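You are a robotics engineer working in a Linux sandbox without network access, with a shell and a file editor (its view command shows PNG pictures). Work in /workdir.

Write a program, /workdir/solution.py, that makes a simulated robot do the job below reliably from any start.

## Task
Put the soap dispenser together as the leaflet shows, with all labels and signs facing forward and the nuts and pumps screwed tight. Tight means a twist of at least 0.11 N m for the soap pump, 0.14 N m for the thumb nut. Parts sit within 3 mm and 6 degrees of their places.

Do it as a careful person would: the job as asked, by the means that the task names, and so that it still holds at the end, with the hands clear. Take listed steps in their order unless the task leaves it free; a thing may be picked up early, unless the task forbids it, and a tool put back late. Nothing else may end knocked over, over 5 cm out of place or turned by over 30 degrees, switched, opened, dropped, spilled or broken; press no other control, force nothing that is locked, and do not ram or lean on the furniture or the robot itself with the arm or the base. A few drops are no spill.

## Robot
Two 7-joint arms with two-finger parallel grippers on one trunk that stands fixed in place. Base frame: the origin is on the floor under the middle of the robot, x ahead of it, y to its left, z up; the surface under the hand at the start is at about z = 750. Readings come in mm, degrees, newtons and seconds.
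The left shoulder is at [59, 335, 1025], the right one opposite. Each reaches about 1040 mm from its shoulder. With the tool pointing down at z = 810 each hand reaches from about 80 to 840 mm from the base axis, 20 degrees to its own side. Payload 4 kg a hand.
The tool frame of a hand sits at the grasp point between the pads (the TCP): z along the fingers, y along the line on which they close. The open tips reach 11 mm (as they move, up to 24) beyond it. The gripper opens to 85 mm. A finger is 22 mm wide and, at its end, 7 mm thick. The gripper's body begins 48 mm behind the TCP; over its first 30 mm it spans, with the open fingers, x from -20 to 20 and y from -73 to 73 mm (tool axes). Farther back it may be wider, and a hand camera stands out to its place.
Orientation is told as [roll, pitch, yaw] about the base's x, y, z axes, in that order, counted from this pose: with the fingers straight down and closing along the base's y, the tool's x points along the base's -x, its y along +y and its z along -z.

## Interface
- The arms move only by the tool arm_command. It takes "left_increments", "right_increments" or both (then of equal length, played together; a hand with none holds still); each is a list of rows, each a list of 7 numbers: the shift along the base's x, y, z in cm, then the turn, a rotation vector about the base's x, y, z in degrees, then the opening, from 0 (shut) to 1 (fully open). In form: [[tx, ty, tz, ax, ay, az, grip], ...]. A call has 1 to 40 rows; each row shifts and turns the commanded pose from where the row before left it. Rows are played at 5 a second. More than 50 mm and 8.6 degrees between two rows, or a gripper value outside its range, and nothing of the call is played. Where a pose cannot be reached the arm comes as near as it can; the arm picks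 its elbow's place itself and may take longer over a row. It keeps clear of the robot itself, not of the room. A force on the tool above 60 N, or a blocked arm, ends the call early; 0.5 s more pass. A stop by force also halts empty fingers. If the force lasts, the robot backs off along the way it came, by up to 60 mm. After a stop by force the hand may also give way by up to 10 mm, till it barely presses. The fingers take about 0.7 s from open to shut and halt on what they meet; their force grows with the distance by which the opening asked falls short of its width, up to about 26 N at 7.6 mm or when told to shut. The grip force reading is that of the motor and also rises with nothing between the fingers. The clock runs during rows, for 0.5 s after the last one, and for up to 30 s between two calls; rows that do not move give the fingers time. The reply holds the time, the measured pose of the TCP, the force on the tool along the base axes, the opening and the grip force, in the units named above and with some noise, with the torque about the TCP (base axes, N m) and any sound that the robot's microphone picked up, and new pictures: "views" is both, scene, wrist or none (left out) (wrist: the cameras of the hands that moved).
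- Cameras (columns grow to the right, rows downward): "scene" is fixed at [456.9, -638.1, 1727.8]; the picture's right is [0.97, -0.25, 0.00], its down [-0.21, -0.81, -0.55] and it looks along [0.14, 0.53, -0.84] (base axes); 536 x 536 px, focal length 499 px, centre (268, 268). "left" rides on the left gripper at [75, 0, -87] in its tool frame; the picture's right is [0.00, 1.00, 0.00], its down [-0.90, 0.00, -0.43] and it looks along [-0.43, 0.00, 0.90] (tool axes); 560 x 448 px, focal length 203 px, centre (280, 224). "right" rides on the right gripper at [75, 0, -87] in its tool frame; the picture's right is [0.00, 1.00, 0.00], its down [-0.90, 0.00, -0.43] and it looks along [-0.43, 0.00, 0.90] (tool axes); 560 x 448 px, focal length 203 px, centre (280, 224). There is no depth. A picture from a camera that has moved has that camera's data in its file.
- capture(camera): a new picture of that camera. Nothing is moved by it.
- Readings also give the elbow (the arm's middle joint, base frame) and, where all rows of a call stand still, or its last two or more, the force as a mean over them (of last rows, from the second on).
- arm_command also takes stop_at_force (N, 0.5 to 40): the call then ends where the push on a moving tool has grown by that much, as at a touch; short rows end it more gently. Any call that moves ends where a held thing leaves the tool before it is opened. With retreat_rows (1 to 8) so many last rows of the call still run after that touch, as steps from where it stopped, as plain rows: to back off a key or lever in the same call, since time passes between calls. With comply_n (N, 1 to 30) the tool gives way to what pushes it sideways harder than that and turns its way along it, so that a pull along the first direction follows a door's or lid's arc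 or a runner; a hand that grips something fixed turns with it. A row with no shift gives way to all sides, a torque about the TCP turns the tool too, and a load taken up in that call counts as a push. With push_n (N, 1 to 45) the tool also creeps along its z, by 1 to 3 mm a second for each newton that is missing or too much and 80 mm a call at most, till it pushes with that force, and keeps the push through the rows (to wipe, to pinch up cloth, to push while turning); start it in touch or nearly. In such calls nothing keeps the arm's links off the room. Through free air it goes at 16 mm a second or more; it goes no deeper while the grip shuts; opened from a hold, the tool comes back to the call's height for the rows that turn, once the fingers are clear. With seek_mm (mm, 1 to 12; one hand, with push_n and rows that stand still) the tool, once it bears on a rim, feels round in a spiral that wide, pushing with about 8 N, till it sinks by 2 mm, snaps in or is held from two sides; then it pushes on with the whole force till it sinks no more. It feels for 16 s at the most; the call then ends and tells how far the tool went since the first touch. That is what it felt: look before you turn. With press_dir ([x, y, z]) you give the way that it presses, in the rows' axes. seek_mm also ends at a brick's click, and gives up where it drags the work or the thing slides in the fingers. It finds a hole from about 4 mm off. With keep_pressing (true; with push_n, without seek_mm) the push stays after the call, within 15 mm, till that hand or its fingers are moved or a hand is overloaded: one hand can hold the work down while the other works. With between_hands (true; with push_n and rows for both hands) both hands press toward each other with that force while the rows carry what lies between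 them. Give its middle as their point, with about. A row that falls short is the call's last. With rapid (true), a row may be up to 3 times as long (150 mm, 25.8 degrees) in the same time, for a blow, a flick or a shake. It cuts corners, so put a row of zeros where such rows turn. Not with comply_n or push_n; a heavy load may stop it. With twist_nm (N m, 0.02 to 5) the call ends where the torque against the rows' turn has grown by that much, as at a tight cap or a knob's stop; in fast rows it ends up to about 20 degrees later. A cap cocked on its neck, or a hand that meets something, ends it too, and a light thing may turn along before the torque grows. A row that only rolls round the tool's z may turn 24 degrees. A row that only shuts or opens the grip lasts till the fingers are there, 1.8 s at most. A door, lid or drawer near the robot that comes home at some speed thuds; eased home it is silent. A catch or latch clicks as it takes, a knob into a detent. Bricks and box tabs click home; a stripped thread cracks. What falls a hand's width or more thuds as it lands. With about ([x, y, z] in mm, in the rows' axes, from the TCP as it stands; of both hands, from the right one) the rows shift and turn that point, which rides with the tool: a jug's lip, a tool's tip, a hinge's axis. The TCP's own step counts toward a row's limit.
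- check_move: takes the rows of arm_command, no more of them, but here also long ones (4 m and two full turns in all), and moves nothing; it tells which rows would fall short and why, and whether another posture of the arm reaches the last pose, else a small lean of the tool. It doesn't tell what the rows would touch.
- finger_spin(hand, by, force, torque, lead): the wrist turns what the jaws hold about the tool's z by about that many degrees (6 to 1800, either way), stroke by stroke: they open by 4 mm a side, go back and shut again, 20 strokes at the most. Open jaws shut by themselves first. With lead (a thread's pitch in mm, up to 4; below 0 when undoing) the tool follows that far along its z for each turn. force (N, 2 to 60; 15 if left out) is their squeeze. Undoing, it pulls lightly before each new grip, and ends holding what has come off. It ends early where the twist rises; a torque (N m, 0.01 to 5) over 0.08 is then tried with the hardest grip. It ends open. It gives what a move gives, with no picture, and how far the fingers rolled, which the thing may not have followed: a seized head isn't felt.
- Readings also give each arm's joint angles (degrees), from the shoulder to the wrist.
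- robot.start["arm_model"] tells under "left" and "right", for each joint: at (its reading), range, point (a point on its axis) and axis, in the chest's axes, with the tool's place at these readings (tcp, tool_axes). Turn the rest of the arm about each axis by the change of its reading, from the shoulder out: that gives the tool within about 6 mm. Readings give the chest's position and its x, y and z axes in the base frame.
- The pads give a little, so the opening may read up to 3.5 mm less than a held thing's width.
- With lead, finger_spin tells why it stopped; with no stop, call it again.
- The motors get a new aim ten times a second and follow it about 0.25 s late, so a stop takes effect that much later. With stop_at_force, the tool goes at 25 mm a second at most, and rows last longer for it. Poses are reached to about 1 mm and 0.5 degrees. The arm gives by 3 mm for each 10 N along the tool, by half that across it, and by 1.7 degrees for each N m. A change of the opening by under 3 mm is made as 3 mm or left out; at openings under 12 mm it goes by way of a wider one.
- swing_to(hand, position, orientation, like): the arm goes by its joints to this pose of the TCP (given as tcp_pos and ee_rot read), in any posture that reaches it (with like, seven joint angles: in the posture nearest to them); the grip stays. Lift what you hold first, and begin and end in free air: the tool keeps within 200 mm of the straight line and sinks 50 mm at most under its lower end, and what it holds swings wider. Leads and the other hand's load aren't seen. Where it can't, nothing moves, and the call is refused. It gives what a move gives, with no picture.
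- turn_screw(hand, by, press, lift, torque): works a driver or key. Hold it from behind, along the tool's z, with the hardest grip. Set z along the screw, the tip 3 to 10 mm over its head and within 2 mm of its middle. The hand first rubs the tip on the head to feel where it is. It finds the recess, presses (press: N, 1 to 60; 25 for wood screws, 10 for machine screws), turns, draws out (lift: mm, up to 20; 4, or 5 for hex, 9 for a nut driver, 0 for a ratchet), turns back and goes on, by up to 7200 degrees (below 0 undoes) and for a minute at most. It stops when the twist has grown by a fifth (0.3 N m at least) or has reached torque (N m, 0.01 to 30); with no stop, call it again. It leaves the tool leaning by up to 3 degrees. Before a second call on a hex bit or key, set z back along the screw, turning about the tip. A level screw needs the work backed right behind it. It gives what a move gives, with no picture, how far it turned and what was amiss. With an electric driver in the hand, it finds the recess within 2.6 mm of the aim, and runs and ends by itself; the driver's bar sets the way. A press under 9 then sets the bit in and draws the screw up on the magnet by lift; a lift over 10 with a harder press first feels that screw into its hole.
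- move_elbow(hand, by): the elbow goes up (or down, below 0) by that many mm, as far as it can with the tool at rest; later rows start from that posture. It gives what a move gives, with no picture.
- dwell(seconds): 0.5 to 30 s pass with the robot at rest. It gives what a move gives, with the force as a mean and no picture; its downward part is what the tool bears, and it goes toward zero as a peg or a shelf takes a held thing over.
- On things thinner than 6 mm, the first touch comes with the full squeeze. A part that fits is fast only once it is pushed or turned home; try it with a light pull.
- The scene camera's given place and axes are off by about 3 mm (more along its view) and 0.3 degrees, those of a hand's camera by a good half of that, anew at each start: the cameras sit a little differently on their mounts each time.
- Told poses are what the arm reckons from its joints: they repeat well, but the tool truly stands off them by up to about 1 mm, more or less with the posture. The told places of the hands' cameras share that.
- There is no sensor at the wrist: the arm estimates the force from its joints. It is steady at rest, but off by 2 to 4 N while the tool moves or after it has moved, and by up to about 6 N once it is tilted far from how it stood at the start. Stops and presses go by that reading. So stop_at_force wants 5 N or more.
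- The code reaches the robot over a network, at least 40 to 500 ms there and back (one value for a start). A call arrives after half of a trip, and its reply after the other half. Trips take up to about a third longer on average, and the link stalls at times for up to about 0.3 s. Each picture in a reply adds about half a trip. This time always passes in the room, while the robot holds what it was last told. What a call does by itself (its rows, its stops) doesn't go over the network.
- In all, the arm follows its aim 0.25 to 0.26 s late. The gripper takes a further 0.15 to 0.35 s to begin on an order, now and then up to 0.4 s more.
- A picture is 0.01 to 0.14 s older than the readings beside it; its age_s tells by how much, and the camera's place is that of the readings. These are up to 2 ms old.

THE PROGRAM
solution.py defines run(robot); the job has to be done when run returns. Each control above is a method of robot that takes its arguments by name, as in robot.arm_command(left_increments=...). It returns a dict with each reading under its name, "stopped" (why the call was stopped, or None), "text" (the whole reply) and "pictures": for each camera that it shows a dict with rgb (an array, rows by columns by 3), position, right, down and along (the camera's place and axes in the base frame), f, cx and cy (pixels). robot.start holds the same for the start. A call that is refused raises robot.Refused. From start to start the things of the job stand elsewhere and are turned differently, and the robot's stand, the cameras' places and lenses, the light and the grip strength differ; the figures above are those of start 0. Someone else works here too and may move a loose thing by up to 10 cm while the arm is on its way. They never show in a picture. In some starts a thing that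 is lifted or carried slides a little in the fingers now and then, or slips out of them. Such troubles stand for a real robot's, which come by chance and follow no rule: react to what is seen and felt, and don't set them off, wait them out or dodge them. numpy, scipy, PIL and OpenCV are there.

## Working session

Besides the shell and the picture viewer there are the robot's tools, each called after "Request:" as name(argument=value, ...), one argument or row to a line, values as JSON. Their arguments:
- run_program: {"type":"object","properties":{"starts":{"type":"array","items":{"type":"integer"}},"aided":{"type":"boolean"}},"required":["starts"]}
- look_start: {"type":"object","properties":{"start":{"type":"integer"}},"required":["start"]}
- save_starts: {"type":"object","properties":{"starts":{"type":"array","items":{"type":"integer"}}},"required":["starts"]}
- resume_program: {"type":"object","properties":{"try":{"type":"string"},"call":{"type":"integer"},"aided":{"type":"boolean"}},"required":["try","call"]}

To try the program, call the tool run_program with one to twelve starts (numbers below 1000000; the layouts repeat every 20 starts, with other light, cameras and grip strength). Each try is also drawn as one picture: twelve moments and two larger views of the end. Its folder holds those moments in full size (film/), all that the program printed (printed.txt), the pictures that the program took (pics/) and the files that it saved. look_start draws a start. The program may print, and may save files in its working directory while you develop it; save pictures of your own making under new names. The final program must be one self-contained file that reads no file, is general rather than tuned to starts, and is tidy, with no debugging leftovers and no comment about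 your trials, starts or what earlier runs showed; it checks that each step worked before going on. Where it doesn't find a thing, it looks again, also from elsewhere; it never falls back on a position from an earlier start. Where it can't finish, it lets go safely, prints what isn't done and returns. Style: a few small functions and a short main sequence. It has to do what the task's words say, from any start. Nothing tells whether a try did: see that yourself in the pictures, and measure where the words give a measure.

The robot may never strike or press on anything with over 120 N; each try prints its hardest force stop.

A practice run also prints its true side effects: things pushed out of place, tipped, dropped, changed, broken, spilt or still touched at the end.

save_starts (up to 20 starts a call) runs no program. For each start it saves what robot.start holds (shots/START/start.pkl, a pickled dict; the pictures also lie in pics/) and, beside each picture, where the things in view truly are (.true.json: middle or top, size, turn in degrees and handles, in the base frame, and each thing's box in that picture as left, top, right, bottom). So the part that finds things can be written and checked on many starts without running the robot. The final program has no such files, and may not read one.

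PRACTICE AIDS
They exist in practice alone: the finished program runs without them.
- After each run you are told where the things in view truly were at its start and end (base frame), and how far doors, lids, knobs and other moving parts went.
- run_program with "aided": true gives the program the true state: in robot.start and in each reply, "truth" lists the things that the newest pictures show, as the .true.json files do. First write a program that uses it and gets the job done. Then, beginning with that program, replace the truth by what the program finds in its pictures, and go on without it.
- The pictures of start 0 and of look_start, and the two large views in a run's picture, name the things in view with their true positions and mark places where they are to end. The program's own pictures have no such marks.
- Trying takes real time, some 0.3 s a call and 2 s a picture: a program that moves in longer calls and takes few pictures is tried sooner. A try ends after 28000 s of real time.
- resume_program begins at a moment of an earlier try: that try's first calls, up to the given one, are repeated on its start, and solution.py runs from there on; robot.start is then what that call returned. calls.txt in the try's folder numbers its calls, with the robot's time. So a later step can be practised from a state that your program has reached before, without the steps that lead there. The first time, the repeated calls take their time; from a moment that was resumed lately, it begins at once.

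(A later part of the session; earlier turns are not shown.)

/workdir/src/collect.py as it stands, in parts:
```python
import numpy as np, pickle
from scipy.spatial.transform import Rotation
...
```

```bash
cd /workdir; cat runs/014*/printed.txt
```

```text
survey left [ 450.  119. 1060.] yaw 90 roll -50 est -47 bend 83 L 566 [3.7, 22.8, -37.2, 80.1, 13.8, 81.8, 49.5] 12.2
survey left [ 539.  260. 1060.] yaw -180 roll 13 est 23 bend 85 L 596 [0.0, 25.0, -13.4, 72.5, 5.8, 83.1, -13.2] 15.9
survey left [ 450.  331. 1060.] yaw -90 roll 89 est 107 bend 80 L 522 [3.2, 11.3, 4.3, 91.1, -0.8, 77.6, -88.6] 19.7
calib left [540. -50. 974.] yaw -108 roll 112 est 120 bend 86 L 670 [36.1, 46.0, -5.6, 50.5, 4.3, 84.0, -112.4] 23.2
calib left [540. -50. 975.] yaw 132 roll 2 est 0 bend 86 L 669 [26.6, 48.8, -31.5, 50.1, 23.4, 86.0, -2.3] 28.0
calib left [540. -50. 975.] yaw 12 roll -110 est -120 bend 86 L 668 [20.5, 53.7, -52.7, 50.0, 39.9, 90.3, 109.9] 32.8
bottle left [604. 151. 976.] yaw 114 roll -33 est -35 bend 80 L 632 [2.5, 43.4, -34.1, 62.0, 22.8, 80.8, 33.2] 37.2
bottle left [646. 298. 975.] yaw 109 roll -53 est -57 bend 82 L 643 [-12.3, 45.6, -35.9, 58.3, 24.9, 82.7, 53.3] 39.6
bottle left [665. 220. 974.] yaw 106 roll -51 est -54 bend 86 L 670 [-2.0, 50.0, -34.5, 48.8, 26.0, 87.3, 51.2] 41.6
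sign left [530. 220. 975.] yaw -168 roll 34 est 42 bend 71 L 549 [1.3, 28.1, -18.7, 84.5, 9.7, 68.6, -33.7] 45.4
survey right [ 450. -120. 1060.] yaw -90 roll 53 est 46 bend 82 L 563 [8.5, 20.8, -28.8, 81.0, 10.1, 80.4, 52.6] 53.4
survey right [ 540. -260. 1060.] yaw -180 roll -10 est -22 bend 85 L 596 [4.1, 24.4, -6.2, 72.8, 2.3, 82.7, -9.9] 57.3
survey right [ 449. -330. 1060.] yaw 90 roll -87 est -107 bend 80 L 522 [8.8, 11.3, 11.3, 91.4, -2.2, 77.8, -87.2] 61.0
calib right [541. -49. 975.] yaw 103 roll -106 est -120 bend 78 L 618 [31.8, 36.7, 3.1, 67.5, -1.9, 75.8, -105.6] 64.0
calib right [540. -50. 975.] yaw -137 roll 2 est -0 bend 78 L 616 [17.6, 39.0, -24.8, 67.1, 15.7, 77.0, 2.2] 68.8
calib right [540. -50. 975.] yaw -17 roll 110 est 120 bend 78 L 616 [6.8, 45.8, -51.7, 66.5, 34.8, 82.7, 110.0] 73.6
plate right [680. -95. 976.] yaw 110 roll -92 est -96 bend 97 L 715 [19.7, 56.4, -3.9, 28.8, 3.1, 94.8, -91.8] 81.2
pump right [ 640. -318.  974.] yaw -167 roll 3 est 0 bend 80 L 635 [-9.4, 41.9, -22.1, 61.1, 14.7, 79.0, 2.9] 84.8
nut right [ 700. -515.  976.] yaw 80 roll -83 est -89 bend 97 L 716 [-15.9, 57.2, 2.7, 26.7, -2.8, 96.1, -82.6] 89.2
nut right [ 700. -515.  944.] yaw 81 roll -82 est -89 bend 91 L 704 [-15.4, 56.7, 3.0, 33.6, -2.2, 89.8, -81.5] 91.0
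nut right [ 700. -515.  945.] yaw 172 roll 5 est 1 bend 91 L 705 [-18.8, 57.3, -10.3, 33.0, 8.8, 90.2, 4.8] 95.0
nut right [ 700. -515.  945.] yaw -98 roll 92 est 91 bend 92 L 706 [-21.0, 58.4, -19.7, 32.0, 16.7, 91.4, 92.4] 99.0
nut right [ 574. -324.  975.] yaw 83 roll -91 est -113 bend 74 L 577 [8.7, 31.1, 14.0, 78.1, -7.8, 71.7, -91.1] 104.9
nut right [ 575. -324.  945.] yaw 84 roll -90 est -113 bend 69 L 566 [8.8, 32.8, 13.8, 81.0, -8.0, 67.2, -90.3] 106.8
survey left [ 450.  119. 1060.] yaw 90 roll -57 est -46 bend 83 L 565 [17.8, 19.5, -15.2, 80.8, 5.1, 80.5, 57.0] 6.7
survey left [ 540.  261. 1060.] yaw 180 roll 6 est 22 bend 85 L 596 [11.7, 24.2, 5.9, 73.0, -2.5, 82.9, -5.9] 10.6
survey left [ 451.  330. 1060.] yaw -90 roll 85 est 107 bend 80 L 523 [18.1, 11.7, 22.9, 91.4, -4.6, 78.1, -84.7] 14.6
calib left [406. -11. 975.] yaw -121 roll 101 est 120 bend 71 L 555 [48.6, 27.3, 6.6, 84.2, -3.4, 68.7, -101.0] 17.9
calib left [406. -12. 975.] yaw 119 roll -7 est 0 bend 72 L 555 [31.5, 29.1, -20.5, 83.4, 10.6, 69.4, 7.2] 22.8
calib left [406. -12. 975.] yaw -0 roll -113 est -119 bend 72 L 556 [16.2, 36.0, -49.2, 82.5, 27.6, 74.2, 112.7] 27.7
bottle left [485. 215. 975.] yaw 77 roll -76 est -70 bend 68 L 513 [-6.5, 24.8, -31.0, 92.5, 13.4, 66.3, 75.7] 31.4
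bottle left [495. 398. 974.] yaw 130 roll -53 est -40 bend 68 L 512 [-19.8, 22.7, -15.4, 92.7, 6.4, 65.6, 52.8] 34.6
bottle left [633. 274. 976.] yaw 127 roll -41 est -35 bend 80 L 634 [-1.9, 40.7, -15.4, 61.7, 10.1, 78.9, 41.2] 37.1
sign left [380. 321. 975.] yaw -99 roll 81 est 104 bend 63 L 414 [9.9, 6.6, 9.7, 113.7, -1.4, 60.1, -80.7] 42.0
survey right [ 450. -120. 1060.] yaw -90 roll 54 est 47 bend 82 L 565 [12.1, 20.4, -23.7, 80.7, 8.2, 80.7, 54.3] 51.7
survey right [ 541. -261. 1061.] yaw 180 roll -8 est -22 bend 85 L 598 [6.8, 24.5, -1.6, 72.4, 0.4, 83.1, -8.5] 55.6
survey right [ 449. -330. 1060.] yaw 90 roll -87 est -107 bend 80 L 520 [12.5, 11.1, 15.4, 91.8, -2.7, 77.4, -86.6] 59.6
calib right [407. -10. 975.] yaw 119 roll -104 est -120 bend 71 L 543 [41.9, 25.7, -1.0, 86.7, 0.7, 67.7, -104.0] 62.7
calib right [407. -11. 975.] yaw -121 roll 5 est -0 bend 71 L 542 [25.1, 28.3, -27.4, 86.1, 13.9, 69.1, 4.7] 67.6
calib right [407. -12. 975.] yaw -1 roll 109 est 120 bend 71 L 542 [9.2, 37.2, -57.7, 85.5, 32.2, 75.1, 109.2] 72.6
plate right [550.  -6. 975.] yaw 135 roll -79 est -90 bend 82 L 646 [33.0, 41.4, -0.8, 58.7, 0.6, 79.9, -79.0] 79.8
pump right [ 508. -251.  976.] yaw -152 roll 12 est 0 bend 69 L 527 [-1.4, 24.6, -16.2, 89.7, 6.9, 66.9, 11.5] 83.3
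nut right [ 304. -388.  974.] yaw 69 roll -98 est -121 bend 62 L 362 [-5.9, -2.6, 7.2, 123.5, 0.5, 59.3, -97.6] 88.7
nut right [ 305. -387.  850.] yaw 84 roll -78 est -120 bend 35 L 286 [-6.7, 13.5, 7.7, 137.3, -3.4, 29.6, -78.5] 91.2
nut right [ 566. -267.  975.] yaw 144 roll -46 est -58 bend 73 L 573 [2.9, 30.6, -6.6, 78.9, 3.6, 70.6, -45.7] 94.9
nut right [ 564. -267.  945.] yaw 145 roll -45 est -58 bend 69 L 560 [3.0, 32.1, -6.5, 82.0, 3.7, 66.3, -45.0] 96.9
```

```bash
cd /workdir && sed -e "s/^import numpy as np, pickle/import numpy as np, pickle\n_f=open('dbg.txt','w')\ndef print(*a): _f.write(' '.join(map(str,a))+'\\\\n'); _f.flush()/" src/collect.py > solution.py; head -4 solution.py
```

```text
import numpy as np, pickle
_f=open('dbg.txt','w')
def print(*a): _f.write(' '.join(map(str,a))+'\n'); _f.flush()
from scipy.spatial.transform import Rotation
```

Request:
run_program(
  starts=[21,23,24,25,26,27,28,29,30,31,32,33],
  aided=true,
)

```text
start 21: the program ran to its end; ended at 85 s after 24 calls; force stops 0; side effects: none; picture: runs/015_start21/film.png
truly, at the start (base frame, mm): dispenser stand middle [470.0, -117.0, 817.0], turned 92.0 degrees; shampoo refill middle [533.0, 130.0, 825.0], turned -83.0 degrees; shampoo sign middle [427.0, 207.0, 772.0], turned -89.0 degrees; conditioner refill middle [541.0, 287.0, 825.0], turned -94.0 degrees; conditioner sign middle [428.0, 135.0, 772.0], turned -89.0 degrees; body wash refill middle [562.0, 209.0, 825.0], turned -86.0 degrees; body wash sign middle [426.0, 279.0, 772.0], turned -89.0 degrees; lock plate middle [600.0, -83.0, 774.0], turned -83.0 degrees; soap pump middle [543.0, -345.0, 842.0], turned -99.0 degrees; soap pump middle [533.0, -414.0, 842.0], turned -99.0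 degrees; soap pump middle [522.0, -483.0, 842.0], turned -99.0 degrees; thumb nut middle [417.0, -482.0, 765.0], turned 130.0 degrees; pump board middle [501.0, -409.0, 809.0], turned -99.0 degrees; refill board middle [502.0, 208.0, 758.0], turned -89.0 degrees; plate rest middle [600.0, -83.0, 760.0], turned -83.0 degrees
truly, at the end (base frame, mm): dispenser stand middle [470.0, -117.0, 817.0], turned 92.0 degrees; shampoo refill middle [533.0, 130.0, 825.0], turned -83.0 degrees; shampoo sign middle [427.0, 207.0, 772.0], turned -89.0 degrees; conditioner refill middle [541.0, 287.0, 825.0], turned -94.0 degrees; conditioner sign middle [428.0, 135.0, 772.0], turned -89.0 degrees; body wash refill middle [562.0, 209.0, 825.0], turned -86.0 degrees; body wash sign middle [426.0, 279.0, 772.0], turned -89.0 degrees; lock plate middle [600.0, -83.0, 774.0], turned -83.0 degrees; soap pump middle [543.0, -345.0, 842.0], turned -99.0 degrees; soap pump middle [533.0, -414.0, 842.0], turned -99.0 degrees; soap pump middle [522.0, -483.0, 842.0], turned -99.0 degrees; thumb nut middle [582.0, -524.0, 765.0], turned 60.0 degrees; thumb nut middle [417.0, -482.0, 765.0], turned 130.0 degrees; pump board middle [501.0, -409.0, 809.0], turned -99.0 degrees; hand brush middle [840.0, -830.0, 819.0], turned 160.0 degrees; duster middle [969.0, -458.0, 769.0], its own corners [[1047.0, -440.0, 752.0], [953.0, -482.0, 752.0], [894.0, -568.0, 752.0], [1028.0, -406.0, 755.0]], 29% lying open

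start 23: the program ran to its end; ended at 84 s after 24 calls; force stops 0; side effects: none; picture: runs/015_start23/film.png
truly, at the start (base frame, mm): dispenser stand middle [377.0, -69.0, 817.0], turned -123.0 degrees; shampoo refill middle [435.0, 199.0, 825.0], turned 74.0 degrees; shampoo sign middle [380.0, 220.0, 772.0], turned -90.0 degrees; conditioner refill middle [495.0, 298.0, 825.0], turned -95.0 degrees; conditioner sign middle [380.0, 148.0, 772.0], turned -90.0 degrees; body wash refill middle [515.0, 220.0, 825.0], turned -87.0 degrees; body wash sign middle [380.0, 292.0, 772.0], turned -90.0 degrees; lock plate middle [565.0, -89.0, 774.0], turned -87.0 degrees; soap pump middle [508.0, -306.0, 842.0], turned -96.0 degrees; soap pump middle [501.0, -375.0, 842.0], turned -96.0 degrees; soap pump middle [495.0, -445.0, 842.0], turned -96.0 degrees; thumb nut middle [369.0, -470.0, 765.0], turned -142.0 degrees; thumb nut middle [346.0, -393.0, 757.0], turned -119.0 degrees; pump board middle [470.0, -372.0, 809.0], turned -96.0 degrees; refill board middle [455.0, 220.0, 758.0], turned -90.0 degrees; plate rest middle [565.0, -89.0, 760.0], turned -87.0 degrees
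truly, at the end (base frame, mm): dispenser stand middle [377.0, -69.0, 817.0], turned -123.0 degrees; shampoo refill middle [435.0, 199.0, 825.0], turned 74.0 degrees; shampoo sign middle [380.0, 220.0, 772.0], turned -90.0 degrees; conditioner refill middle [495.0, 298.0, 825.0], turned -95.0 degrees; conditioner sign middle [380.0, 148.0, 772.0], turned -90.0 degrees; body wash refill middle [515.0, 220.0, 825.0], turned -87.0 degrees; body wash sign middle [380.0, 292.0, 772.0], turned -90.0 degrees; lock plate middle [565.0, -89.0, 774.0], turned -87.0 degrees; soap pump middle [508.0, -306.0, 842.0], turned -96.0 degrees; soap pump middle [501.0, -375.0, 842.0], turned -96.0 degrees; soap pump middle [495.0, -445.0, 842.0], turned -96.0 degrees; thumb nut middle [369.0, -470.0, 765.0], turned -142.0 degrees; thumb nut middle [346.0, -393.0, 757.0], turned -119.0 degrees; pump board middle [470.0, -372.0, 809.0], turned -96.0 degrees; plate rest middle [565.0, -89.0, 760.0], turned -87.0 degrees; refill board middle [455.0, 220.0, 758.0], turned -90.0 degrees

start 24: the program ran to its end; ended at 87 s after 24 calls; force stops 0; side effects: none; picture: runs/015_start24/film.png
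truly, at the start (base frame, mm): dispenser stand middle [430.0, 54.0, 817.0], turned -112.0 degrees; shampoo refill middle [560.0, 166.0, 779.0], turned -177.0 degrees; shampoo sign middle [430.0, 370.0, 772.0], turned -90.0 degrees; conditioner refill middle [545.0, 448.0, 825.0], turned -95.0 degrees; conditioner sign middle [430.0, 298.0, 772.0], turned -90.0 degrees; body wash refill middle [565.0, 370.0, 825.0], turned -87.0 degrees; body wash sign middle [430.0, 442.0, 772.0], turned -90.0 degrees; lock plate middle [634.0, 59.0, 774.0], turned -90.0 degrees; soap pump middle [459.0, -161.0, 842.0], turned -90.0 degrees; soap pump middle [458.0, -231.0, 842.0], turned -90.0 degrees; soap pump middle [457.0, -301.0, 842.0], turned -90.0 degrees; thumb nut middle [456.0, -370.0, 757.0], turned 76.0 degrees; thumb nut middle [408.0, -369.0, 757.0], turned 0.0 degrees; refill board middle [505.0, 370.0, 758.0], turned -90.0 degrees; pump board middle [426.0, -231.0, 809.0], turned -90.0 degrees; plate rest middle [634.0, 59.0, 760.0], turned -90.0 degrees
truly, at the end (base frame, mm): dispenser stand middle [430.0, 54.0, 817.0], turned -112.0 degrees; shampoo refill middle [560.0, 166.0, 779.0], turned -177.0 degrees; shampoo sign middle [430.0, 370.0, 772.0], turned -90.0 degrees; conditioner refill middle [545.0, 448.0, 825.0], turned -95.0 degrees; conditioner sign middle [430.0, 298.0, 772.0], turned -90.0 degrees; body wash refill middle [565.0, 370.0, 825.0], turned -87.0 degrees; body wash sign middle [430.0, 442.0, 772.0], turned -90.0 degrees; lock plate middle [634.0, 59.0, 774.0], turned -90.0 degrees; soap pump middle [459.0, -161.0, 842.0], turned -90.0 degrees; soap pump middle [458.0, -231.0, 842.0], turned -90.0 degrees; soap pump middle [457.0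, -301.0, 842.0], turned -90.0 degrees; thumb nut middle [456.0, -370.0, 757.0], turned 76.0 degrees; thumb nut middle [408.0, -369.0, 757.0], turned 0.0 degrees; pump board middle [426.0, -231.0, 809.0], turned -90.0 degrees; refill board middle [505.0, 370.0, 758.0], turned -90.0 degrees

start 25: the program ran to its end; ended at 88 s after 24 calls; force stops 0; side effects: none; picture: runs/015_start25/film.png
truly, at the start (base frame, mm): dispenser stand middle [449.0, -38.0, 817.0], turned -81.0 degrees; shampoo refill middle [474.0, 162.0, 825.0], turned 81.0 degrees; shampoo sign middle [430.0, 270.0, 772.0], turned -90.0 degrees; conditioner refill middle [545.0, 348.0, 825.0], turned -95.0 degrees; conditioner sign middle [430.0, 198.0, 772.0], turned -90.0 degrees; body wash refill middle [565.0, 270.0, 825.0], turned -87.0 degrees; body wash sign middle [430.0, 342.0, 772.0], turned -90.0 degrees; lock plate middle [616.0, -19.0, 774.0], turned -80.0 degrees; soap pump middle [526.0, -306.0, 842.0], turned -82.0 degrees; soap pump middle [536.0, -375.0, 842.0], turned -82.0 degrees; soap pump middle [546.0, -445.0, 842.0], turned -82.0 degrees; thumb nut middle [440.0, -473.0, 765.0], turned 37.0 degrees; thumb nut middle [500.0, -238.0, 757.0], turned -119.0 degrees; pump board middle [504.0, -380.0, 809.0], turned -82.0 degrees; plate rest middle [616.0, -19.0, 760.0], turned -80.0 degrees; dispenser leaflet middle [810.0, -139.0, 883.0], turned -85.0 degrees
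truly, at the end (base frame, mm): dispenser stand middle [449.0, -38.0, 817.0], turned -81.0 degrees; shampoo refill middle [474.0, 162.0, 825.0], turned 81.0 degrees; shampoo sign middle [430.0, 270.0, 772.0], turned -90.0 degrees; conditioner refill middle [545.0, 348.0, 825.0], turned -95.0 degrees; conditioner sign middle [430.0, 198.0, 772.0], turned -90.0 degrees; body wash refill middle [565.0, 270.0, 825.0], turned -87.0 degrees; body wash sign middle [430.0, 342.0, 772.0], turned -90.0 degrees; lock plate middle [616.0, -19.0, 774.0], turned -80.0 degrees; soap pump middle [526.0, -306.0, 842.0], turned -82.0 degrees; soap pump middle [536.0, -375.0, 842.0], turned -82.0 degrees; soap pump middle [546.0, -445.0, 842.0], turned -82.0 degrees; thumb nut middle [440.0, -473.0, 765.0], turned 37.0 degrees; thumb nut middle [500.0, -238.0, 757.0], turned -119.0 degrees; pump board middle [504.0, -380.0, 809.0], turned -82.0 degrees; plate rest middle [616.0, -19.0, 760.0], turned -80.0 degrees; dispenser leaflet middle [810.0, -139.0, 883.0], turned -85.0 degrees

start 26: the program ran to its end; ended at 80 s after 24 calls; force stops 0; side effects: none; picture: runs/015_start26/film.png
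truly, at the start (base frame, mm): dispenser stand middle [427.0, -35.0, 817.0], turned -135.0 degrees; shampoo refill middle [543.0, 128.0, 774.0], turned 178.0 degrees; shampoo sign middle [430.0, 320.0, 772.0], turned -90.0 degrees; conditioner refill middle [545.0, 398.0, 825.0], turned -95.0 degrees; conditioner sign middle [430.0, 248.0, 772.0], turned -90.0 degrees; body wash refill middle [565.0, 320.0, 825.0], turned -87.0 degrees; body wash sign middle [430.0, 392.0, 772.0], turned -90.0 degrees; lock plate middle [628.0, -22.0, 774.0], turned -92.0 degrees; soap pump middle [530.0, -237.0, 842.0], turned -89.0 degrees; soap pump middle [532.0, -307.0, 842.0], turned -89.0 degrees; soap pump middle [533.0, -377.0, 842.0], turned -89.0 degrees; thumb nut middle [614.0, -331.0, 757.0], turned 27.0 degrees; thumb nut middle [631.0, -262.0, 757.0], turned 38.0 degrees; refill board middle [505.0, 320.0, 758.0], turned -90.0 degrees; pump board middle [500.0, -308.0, 809.0], turned -89.0 degrees; plate rest middle [628.0, -21.0, 760.0], turned -92.0 degrees
truly, at the end (base frame, mm): dispenser stand middle [427.0, -35.0, 817.0], turned -135.0 degrees; shampoo refill middle [543.0, 128.0, 774.0], turned 178.0 degrees; shampoo sign middle [430.0, 320.0, 772.0], turned -90.0 degrees; conditioner refill middle [545.0, 398.0, 825.0], turned -95.0 degrees; conditioner sign middle [430.0, 248.0, 772.0], turned -90.0 degrees; body wash refill middle [565.0, 320.0, 825.0], turned -87.0 degrees; body wash sign middle [430.0, 392.0, 772.0], turned -90.0 degrees; lock plate middle [628.0, -22.0, 774.0], turned -92.0 degrees; soap pump middle [530.0, -237.0, 842.0], turned -89.0 degrees; soap pump middle [532.0, -307.0, 842.0], turned -89.0 degrees; soap pump middle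 [533.0, -377.0, 842.0], turned -89.0 degrees; thumb nut middle [614.0, -331.0, 757.0], turned 27.0 degrees; thumb nut middle [631.0, -262.0, 757.0], turned 38.0 degrees; pump board middle [500.0, -308.0, 809.0], turned -89.0 degrees; dispenser leaflet middle [813.0, -55.0, 883.0], turned -87.0 degrees; plate rest middle [628.0, -21.0, 760.0], turned -92.0 degrees

start 27: the program ran to its end; ended at 80 s after 24 calls; force stops 0; side effects: none; picture: runs/015_start27/film.png
truly, at the start (base frame, mm): dispenser stand middle [406.0, -62.0, 817.0], turned 96.0 degrees; shampoo refill middle [471.0, 170.0, 825.0], turned -169.0 degrees; shampoo sign middle [330.0, 270.0, 772.0], turned -90.0 degrees; conditioner refill middle [445.0, 348.0, 825.0], turned -95.0 degrees; conditioner sign middle [330.0, 198.0, 772.0], turned -90.0 degrees; body wash refill middle [465.0, 270.0, 825.0], turned -87.0 degrees; body wash sign middle [330.0, 342.0, 772.0], turned -90.0 degrees; lock plate middle [520.0, -45.0, 774.0], turned -90.0 degrees; soap pump middle [469.0, -295.0, 842.0], turned -80.0 degrees; soap pump middle [482.0, -364.0, 842.0], turned -80.0 degrees; soap pump middle [494.0, -432.0, 842.0], turned -80.0 degrees; thumb nut middle [404.0, -360.0, 765.0], turned 137.0 degrees; thumb nut middle [414.0, -470.0, 765.0], turned 156.0 degrees; pump board middle [450.0, -369.0, 809.0], turned -80.0 degrees; dispenser leaflet middle [714.0, -118.0, 883.0], turned -80.0 degrees; plate rest middle [520.0, -45.0, 760.0], turned -90.0 degrees
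truly, at the end (base frame, mm): dispenser stand middle [406.0, -62.0, 817.0], turned 96.0 degrees; shampoo refill middle [471.0, 170.0, 825.0], turned -169.0 degrees; shampoo sign middle [330.0, 270.0, 772.0], turned -90.0 degrees; conditioner refill middle [445.0, 348.0, 825.0], turned -95.0 degrees; conditioner sign middle [330.0, 198.0, 772.0], turned -90.0 degrees; body wash refill middle [465.0, 270.0, 825.0], turned -87.0 degrees; body wash sign middle [330.0, 342.0, 772.0], turned -90.0 degrees; lock plate middle [520.0, -45.0, 774.0], turned -90.0 degrees; soap pump middle [469.0, -295.0, 842.0], turned -80.0 degrees; soap pump middle [482.0, -364.0, 842.0], turned -80.0 degrees; soap pump middle [494.0, -432.0, 842.0], turned -80.0 degrees; thumb nut middle [404.0, -360.0, 765.0], turned 137.0 degrees; thumb nut middle [414.0, -470.0, 765.0], turned 156.0 degrees; pump board middle [450.0, -369.0, 809.0], turned -80.0 degrees; refill board middle [405.0, 270.0, 758.0], turned -90.0 degrees

start 28: the program ran to its end; ended at 83 s after 24 calls; force stops 0; side effects: none; picture: runs/015_start28/film.png
truly, at the start (base frame, mm): dispenser stand middle [453.0, -29.0, 817.0], turned 100.0 degrees; shampoo refill middle [585.0, 193.0, 825.0], turned 130.0 degrees; shampoo sign middle [430.0, 270.0, 772.0], turned -90.0 degrees; conditioner refill middle [545.0, 348.0, 825.0], turned -95.0 degrees; conditioner sign middle [430.0, 198.0, 772.0], turned -90.0 degrees; body wash refill middle [565.0, 270.0, 825.0], turned -87.0 degrees; body wash sign middle [430.0, 342.0, 772.0], turned -90.0 degrees; lock plate middle [605.0, -13.0, 774.0], turned -77.0 degrees; soap pump middle [565.0, -295.0, 842.0], turned -103.0 degrees; soap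 pump middle [549.0, -364.0, 842.0], turned -103.0 degrees; soap pump middle [533.0, -432.0, 842.0], turned -103.0 degrees; thumb nut middle [447.0, -294.0, 765.0], turned -6.0 degrees; thumb nut middle [410.0, -421.0, 765.0], turned 3.0 degrees; refill board middle [505.0, 270.0, 758.0], turned -90.0 degrees; pump board middle [518.0, -356.0, 809.0], turned -103.0 degrees; plate rest middle [605.0, -13.0, 760.0], turned -77.0 degrees
truly, at the end (base frame, mm): dispenser stand middle [453.0, -29.0, 817.0], turned 100.0 degrees; shampoo refill middle [585.0, 193.0, 825.0], turned 130.0 degrees; shampoo sign middle [430.0, 270.0, 772.0], turned -90.0 degrees; conditioner refill middle [545.0, 348.0, 825.0], turned -95.0 degrees; conditioner sign middle [430.0, 198.0, 772.0], turned -90.0 degrees; body wash refill middle [565.0, 270.0, 825.0], turned -87.0 degrees; body wash sign middle [430.0, 342.0, 772.0], turned -90.0 degrees; lock plate middle [605.0, -13.0, 774.0], turned -77.0 degrees; soap pump middle [565.0, -295.0, 842.0], turned -103.0 degrees; soap pump middle [549.0, -364.0, 842.0], turned -103.0 degrees; soap pump middle [533.0, -432.0, 842.0], turned -103.0 degrees; thumb nut middle [447.0, -294.0, 765.0], turned -6.0 degrees; thumb nut middle [410.0, -421.0, 765.0], turned 3.0 degrees; pump board middle [518.0, -356.0, 809.0], turned -103.0 degrees; refill board middle [505.0, 270.0, 758.0], turned -90.0 degrees

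start 29: the program ran to its end; ended at 81 s after 24 calls; force stops 0; side effects: none; picture: runs/015_start29/film.png
truly, at the start (base frame, mm): dispenser stand middle [488.0, -113.0, 817.0], turned 61.0 degrees; shampoo refill middle [541.0, 178.0, 825.0], turned 117.0 degrees; shampoo sign middle [480.0, 170.0, 772.0], turned -90.0 degrees; conditioner refill middle [717.0, 132.0, 817.0], turned 87.0 degrees; conditioner sign middle [480.0, 98.0, 772.0], turned -90.0 degrees; body wash refill middle [615.0, 170.0, 825.0], turned -87.0 degrees; body wash sign middle [480.0, 242.0, 772.0], turned -90.0 degrees; lock plate middle [660.0, -141.0, 774.0], turned -90.0 degrees; soap pump middle [622.0, -355.0, 842.0], turned -95.0 degrees; soap pump middle [617.0, -425.0, 842.0], turned -95.0 degrees; soap pump middle [611.0, -495.0, 842.0], turned -95.0 degrees; thumb nut middle [447.0, -340.0, 757.0], turned 10.0 degrees; thumb nut middle [450.0, -414.0, 757.0], turned -53.0 degrees; pump board middle [585.0, -423.0, 809.0], turned -95.0 degrees; refill board middle [555.0, 170.0, 758.0], turned -90.0 degrees
truly, at the end (base frame, mm): dispenser stand middle [488.0, -113.0, 817.0], turned 61.0 degrees; shampoo refill middle [541.0, 178.0, 825.0], turned 117.0 degrees; shampoo sign middle [480.0, 170.0, 772.0], turned -90.0 degrees; conditioner refill middle [717.0, 132.0, 817.0], turned 87.0 degrees; conditioner sign middle [480.0, 98.0, 772.0], turned -90.0 degrees; body wash refill middle [615.0, 170.0, 825.0], turned -87.0 degrees; body wash sign middle [480.0, 242.0, 772.0], turned -90.0 degrees; lock plate middle [660.0, -141.0, 774.0], turned -90.0 degrees; soap pump middle [622.0, -355.0, 842.0], turned -95.0 degrees; soap pump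 middle [617.0, -425.0, 842.0], turned -95.0 degrees; soap pump middle [611.0, -495.0, 842.0], turned -95.0 degrees; thumb nut middle [447.0, -340.0, 757.0], turned 10.0 degrees; thumb nut middle [450.0, -414.0, 757.0], turned -53.0 degrees; pump board middle [585.0, -423.0, 809.0], turned -95.0 degrees; plate rest middle [660.0, -141.0, 760.0], turned -90.0 degrees; dispenser leaflet middle [846.0, -217.0, 883.0], turned -87.0 degrees

start 30: the program ran to its end; ended at 109 s after 28 calls; force stops 0; side effects: none; picture: runs/015_start30/film.png
truly, at the start (base frame, mm): dispenser stand middle [388.0, -97.0, 817.0], turned -89.0 degrees; shampoo refill middle [447.0, 132.0, 825.0], turned -164.0 degrees; shampoo sign middle [380.0, 220.0, 772.0], turned -90.0 degrees; conditioner refill middle [495.0, 298.0, 825.0], turned -95.0 degrees; conditioner sign middle [380.0, 148.0, 772.0], turned -90.0 degrees; body wash refill middle [515.0, 220.0, 825.0], turned -87.0 degrees; body wash sign middle [380.0, 292.0, 772.0], turned -90.0 degrees; lock plate middle [539.0, -58.0, 774.0], turned -91.0 degrees; soap pump middle [487.0, -335.0, 842.0], turned -90.0 degrees; soap pump middle [487.0, -405.0, 842.0], turned -90.0 degrees; soap pump middle [487.0, -475.0, 842.0], turned -90.0 degrees; thumb nut middle [510.0, -285.0, 762.0], turned 179.0 degrees; thumb nut middle [357.0, -281.0, 761.0], turned -173.0 degrees; pump board middle [455.0, -405.0, 809.0], turned -90.0 degrees; refill board middle [455.0, 220.0, 758.0], turned -90.0 degrees; plate rest middle [539.0, -58.0, 760.0], turned -91.0 degrees
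truly, at the end (base frame, mm): dispenser stand middle [388.0, -97.0, 817.0], turned -89.0 degrees; shampoo refill middle [447.0, 132.0, 825.0], turned -164.0 degrees; shampoo sign middle [380.0, 220.0, 772.0], turned -90.0 degrees; conditioner refill middle [495.0, 298.0, 825.0], turned -95.0 degrees; conditioner sign middle [380.0, 148.0, 772.0], turned -90.0 degrees; body wash refill middle [515.0, 220.0, 825.0], turned -87.0 degrees; body wash sign middle [380.0, 292.0, 772.0], turned -90.0 degrees; lock plate middle [539.0, -58.0, 774.0], turned -91.0 degrees; soap pump middle [487.0, -335.0, 842.0], turned -90.0 degrees; soap pump middle [487.0, -405.0, 842.0], turned -90.0 degrees; soap pump middle [487.0, -475.0, 842.0], turned -90.0 degrees; thumb nut middle [510.0, -285.0, 762.0], turned 179.0 degrees; thumb nut middle [357.0, -281.0, 761.0], turned -173.0 degrees; pump board middle [455.0, -405.0, 809.0], turned -90.0 degrees; plate rest middle [539.0, -58.0, 760.0], turned -91.0 degrees; dispenser leaflet middle [751.0, -161.0, 883.0], turned -90.0 degrees

start 31: the program ran to its end; ended at 85 s after 24 calls; force stops 0; side effects: none; picture: runs/015_start31/film.png
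truly, at the start (base frame, mm): dispenser stand middle [330.0, -76.0, 817.0], turned -138.0 degrees; shampoo refill middle [392.0, 215.0, 825.0], turned 68.0 degrees; shampoo sign middle [330.0, 220.0, 772.0], turned -90.0 degrees; conditioner refill middle [445.0, 298.0, 825.0], turned -95.0 degrees; conditioner sign middle [330.0, 148.0, 772.0], turned -90.0 degrees; body wash refill middle [465.0, 220.0, 825.0], turned -87.0 degrees; body wash sign middle [330.0, 292.0, 772.0], turned -90.0 degrees; lock plate middle [520.0, -95.0, 774.0], turned -90.0 degrees; soap pump middle [477.0, -322.0, 842.0], turned -103.0 degrees; soap pump middle [462.0, -390.0, 842.0], turned -103.0 degrees; soap pump middle [447.0, -459.0, 842.0], turned -103.0 degrees; thumb nut middle [276.0, -298.0, 757.0], turned -115.0 degrees; thumb nut middle [423.0, -316.0, 765.0], turned -93.0 degrees; pump board middle [431.0, -383.0, 809.0], turned -103.0 degrees; refill board middle [405.0, 220.0, 758.0], turned -90.0 degrees; plate rest middle [520.0, -95.0, 760.0], turned -90.0 degrees
truly, at the end (base frame, mm): dispenser stand middle [330.0, -76.0, 817.0], turned -138.0 degrees; shampoo refill middle [392.0, 215.0, 825.0], turned 68.0 degrees; shampoo sign middle [330.0, 220.0, 772.0], turned -90.0 degrees; conditioner refill middle [445.0, 298.0, 825.0], turned -95.0 degrees; conditioner sign middle [330.0, 148.0, 772.0], turned -90.0 degrees; body wash refill middle [465.0, 220.0, 825.0], turned -87.0 degrees; body wash sign middle [330.0, 292.0, 772.0], turned -90.0 degrees; lock plate middle [520.0, -95.0, 774.0], turned -90.0 degrees; soap pump middle [477.0, -322.0, 842.0], turned -103.0 degrees; soap pump middle [462.0, -390.0, 842.0], turned -103.0 degrees; soap pump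 middle [447.0, -459.0, 842.0], turned -103.0 degrees; thumb nut middle [276.0, -298.0, 757.0], turned -115.0 degrees; thumb nut middle [423.0, -316.0, 765.0], turned -93.0 degrees; pump board middle [431.0, -383.0, 809.0], turned -103.0 degrees; plate rest middle [520.0, -95.0, 760.0], turned -90.0 degrees; dispenser leaflet middle [721.0, -155.0, 883.0], turned -77.0 degrees

start 32: the program ran to its end; ended at 105 s after 26 calls; force stops 0; side effects: none; picture: runs/015_start32/film.png
truly, at the start (base frame, mm): dispenser stand middle [360.0, -35.0, 817.0], turned 91.0 degrees; shampoo refill middle [461.0, 76.0, 778.0], turned -179.0 degrees; shampoo sign middle [330.0, 270.0, 772.0], turned -90.0 degrees; conditioner refill middle [445.0, 348.0, 825.0], turned -95.0 degrees; conditioner sign middle [330.0, 198.0, 772.0], turned -90.0 degrees; body wash refill middle [465.0, 270.0, 825.0], turned -87.0 degrees; body wash sign middle [330.0, 342.0, 772.0], turned -90.0 degrees; lock plate middle [526.0, -33.0, 774.0], turned -87.0 degrees; soap pump middle [427.0, -329.0, 842.0], turned -96.0 degrees; soap pump middle [420.0, -398.0, 842.0], turned -96.0 degrees; soap pump middle [412.0, -468.0, 842.0], turned -96.0 degrees; thumb nut middle [285.0, -289.0, 761.0], turned -94.0 degrees; thumb nut middle [485.0, -240.0, 757.0], turned -132.0 degrees; plate rest middle [526.0, -33.0, 760.0], turned -87.0 degrees; dispenser leaflet middle [696.0, -65.0, 883.0], turned -86.0 degrees; refill board middle [405.0, 270.0, 758.0], turned -90.0 degrees
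truly, at the end (base frame, mm): dispenser stand middle [360.0, -35.0, 817.0], turned 91.0 degrees; shampoo refill middle [461.0, 76.0, 778.0], turned -179.0 degrees; shampoo sign middle [330.0, 270.0, 772.0], turned -90.0 degrees; conditioner refill middle [445.0, 348.0, 825.0], turned -95.0 degrees; conditioner sign middle [330.0, 198.0, 772.0], turned -90.0 degrees; body wash refill middle [465.0, 270.0, 825.0], turned -87.0 degrees; body wash sign middle [330.0, 342.0, 772.0], turned -90.0 degrees; lock plate middle [526.0, -33.0, 774.0], turned -87.0 degrees; soap pump middle [427.0, -329.0, 842.0], turned -96.0 degrees; soap pump middle [420.0, -398.0, 842.0], turned -96.0 degrees; soap pump middle [412.0, -468.0, 842.0], turned -96.0 degrees; thumb nut middle [285.0, -289.0, 761.0], turned -94.0 degrees; thumb nut middle [485.0, -240.0, 757.0], turned -132.0 degrees; pump board middle [388.0, -395.0, 809.0], turned -96.0 degrees; plate rest middle [526.0, -33.0, 760.0], turned -87.0 degrees; dispenser leaflet middle [696.0, -65.0, 883.0], turned -86.0 degrees

start 33: the program ran to its end; ended at 84 s after 24 calls; force stops 0; side effects: none; picture: runs/015_start33/film.png
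truly, at the start (base frame, mm): dispenser stand middle [558.0, -24.0, 817.0], turned -88.0 degrees; shampoo refill middle [542.0, 256.0, 825.0], turned -1.0 degrees; shampoo sign middle [480.0, 320.0, 772.0], turned -90.0 degrees; conditioner refill middle [595.0, 398.0, 825.0], turned -95.0 degrees; conditioner sign middle [480.0, 248.0, 772.0], turned -90.0 degrees; body wash refill middle [615.0, 320.0, 825.0], turned -87.0 degrees; body wash sign middle [480.0, 392.0, 772.0], turned -90.0 degrees; lock plate middle [702.0, -46.0, 774.0], turned -81.0 degrees; soap pump middle [609.0, -268.0, 842.0], turned -99.0 degrees; soap pump middle [598.0, -337.0, 842.0], turned -99.0 degrees; soap pump middle [586.0, -406.0, 842.0], turned -99.0 degrees; thumb nut middle [664.0, -348.0, 765.0], turned 45.0 degrees; thumb nut middle [489.0, -216.0, 765.0], turned 167.0 degrees; refill board middle [555.0, 320.0, 758.0], turned -90.0 degrees; pump board middle [566.0, -332.0, 809.0], turned -99.0 degrees; plate rest middle [702.0, -46.0, 760.0], turned -81.0 degrees
truly, at the end (base frame, mm): dispenser stand middle [558.0, -24.0, 817.0], turned -88.0 degrees; shampoo refill middle [542.0, 256.0, 825.0], turned -1.0 degrees; shampoo sign middle [480.0, 320.0, 772.0], turned -90.0 degrees; conditioner refill middle [595.0, 398.0, 825.0], turned -95.0 degrees; conditioner sign middle [480.0, 248.0, 772.0], turned -90.0 degrees; body wash refill middle [615.0, 320.0, 825.0], turned -87.0 degrees; body wash sign middle [480.0, 392.0, 772.0], turned -90.0 degrees; lock plate middle [702.0, -46.0, 774.0], turned -81.0 degrees; soap pump middle [609.0, -268.0, 842.0], turned -99.0 degrees; soap pump middle [598.0, -337.0, 842.0], turned -99.0 degrees; soap pump middle [586.0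, -406.0, 842.0], turned -99.0 degrees; thumb nut middle [664.0, -348.0, 765.0], turned 45.0 degrees; thumb nut middle [489.0, -216.0, 765.0], turned 167.0 degrees; pump board middle [566.0, -332.0, 809.0], turned -99.0 degrees; plate rest middle [702.0, -46.0, 760.0], turned -81.0 degrees; dispenser leaflet middle [874.0, -40.0, 883.0], turned -90.0 degrees
```

```bash
cd /workdir; grep '!!' runs/015*/dbg.txt
```

```text
runs/015_start21/dbg.txt:!! plate None ['right hand out of reach, approached as far as the arm can: row 27 (row 27: joint 1 at its end (1 is at the shoulder); short by 5.0 mm and 8.0 degrees)']
```

```bash
cd /workdir; tail -12 runs/015_start21/dbg.txt | cut -c1-220
```

```text
survey right [ 540. -260. 1060.] yaw -180 roll -22 est -22 bend 85 L 597 [159.0, -29.0, 134.8, 74.1, 20.0, 84.8, -22.2] 49.6
survey right [ 450. -330. 1060.] yaw 90 roll -96 est -108 bend 80 L 521 [146.5, -13.1, 141.6, 92.2, 8.5, 77.7, -96.2] 53.3
calib right [ 470. -117.  976.] yaw 104 roll -127 est -120 bend 70 L 535 [170.3, -33.7, 123.5, 89.9, 29.0, 72.6, -126.9] 55.8
calib right [ 470. -117.  976.] yaw -135 roll -26 est 0 bend 70 L 533 [162.4, -50.6, 93.6, 90.6, 50.4, 86.8, -25.7] 60.4
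calib right [ 470. -117.  975.] yaw -15 roll 86 est 120 bend 69 L 532 [163.4, -60.5, 80.9, 90.8, 60.3, 97.4, 86.2] 65.1
!! plate None ['right hand out of reach, approached as far as the arm can: row 27 (row 27: joint 1 at its end (1 is at the shoulder); short by 5.0 mm and 8.0 degrees)']
plate right [591. -85. 985.] yaw 141 roll -95 est -75 bend 83 L 646 [175.3, -60.5, 96.2, 60.4, 61.0, 98.9, -95.2] 71.4
pump right [ 542. -345.  975.] yaw -165 roll -34 est -0 bend 71 L 548 [136.8, -63.7, 79.0, 86.5, 64.0, 101.1, -33.9] 74.3
nut right [ 418. -482.  975.] yaw 127 roll -86 est -50 bend 65 L 466 [104.4, -54.1, 78.8, 104.1, 52.6, 90.5, -85.5] 77.6
nut right [ 417. -482.  946.] yaw 128 roll -86 est -50 bend 60 L 450 [104.8, -56.5, 80.9, 107.5, 55.5, 87.6, -86.4] 79.3
nut right [ 582. -524.  974.] yaw 44 roll -145 est -128 bend 78 L 614 [127.9, -51.8, 110.4, 68.9, 47.2, 88.1, -144.7] 83.1
nut right [ 582. -524.  945.] yaw 44 roll -147 est -130 bend 74 L 602 [127.6, -53.9, 110.4, 72.2, 49.7, 85.2, -146.9] 84.8
```

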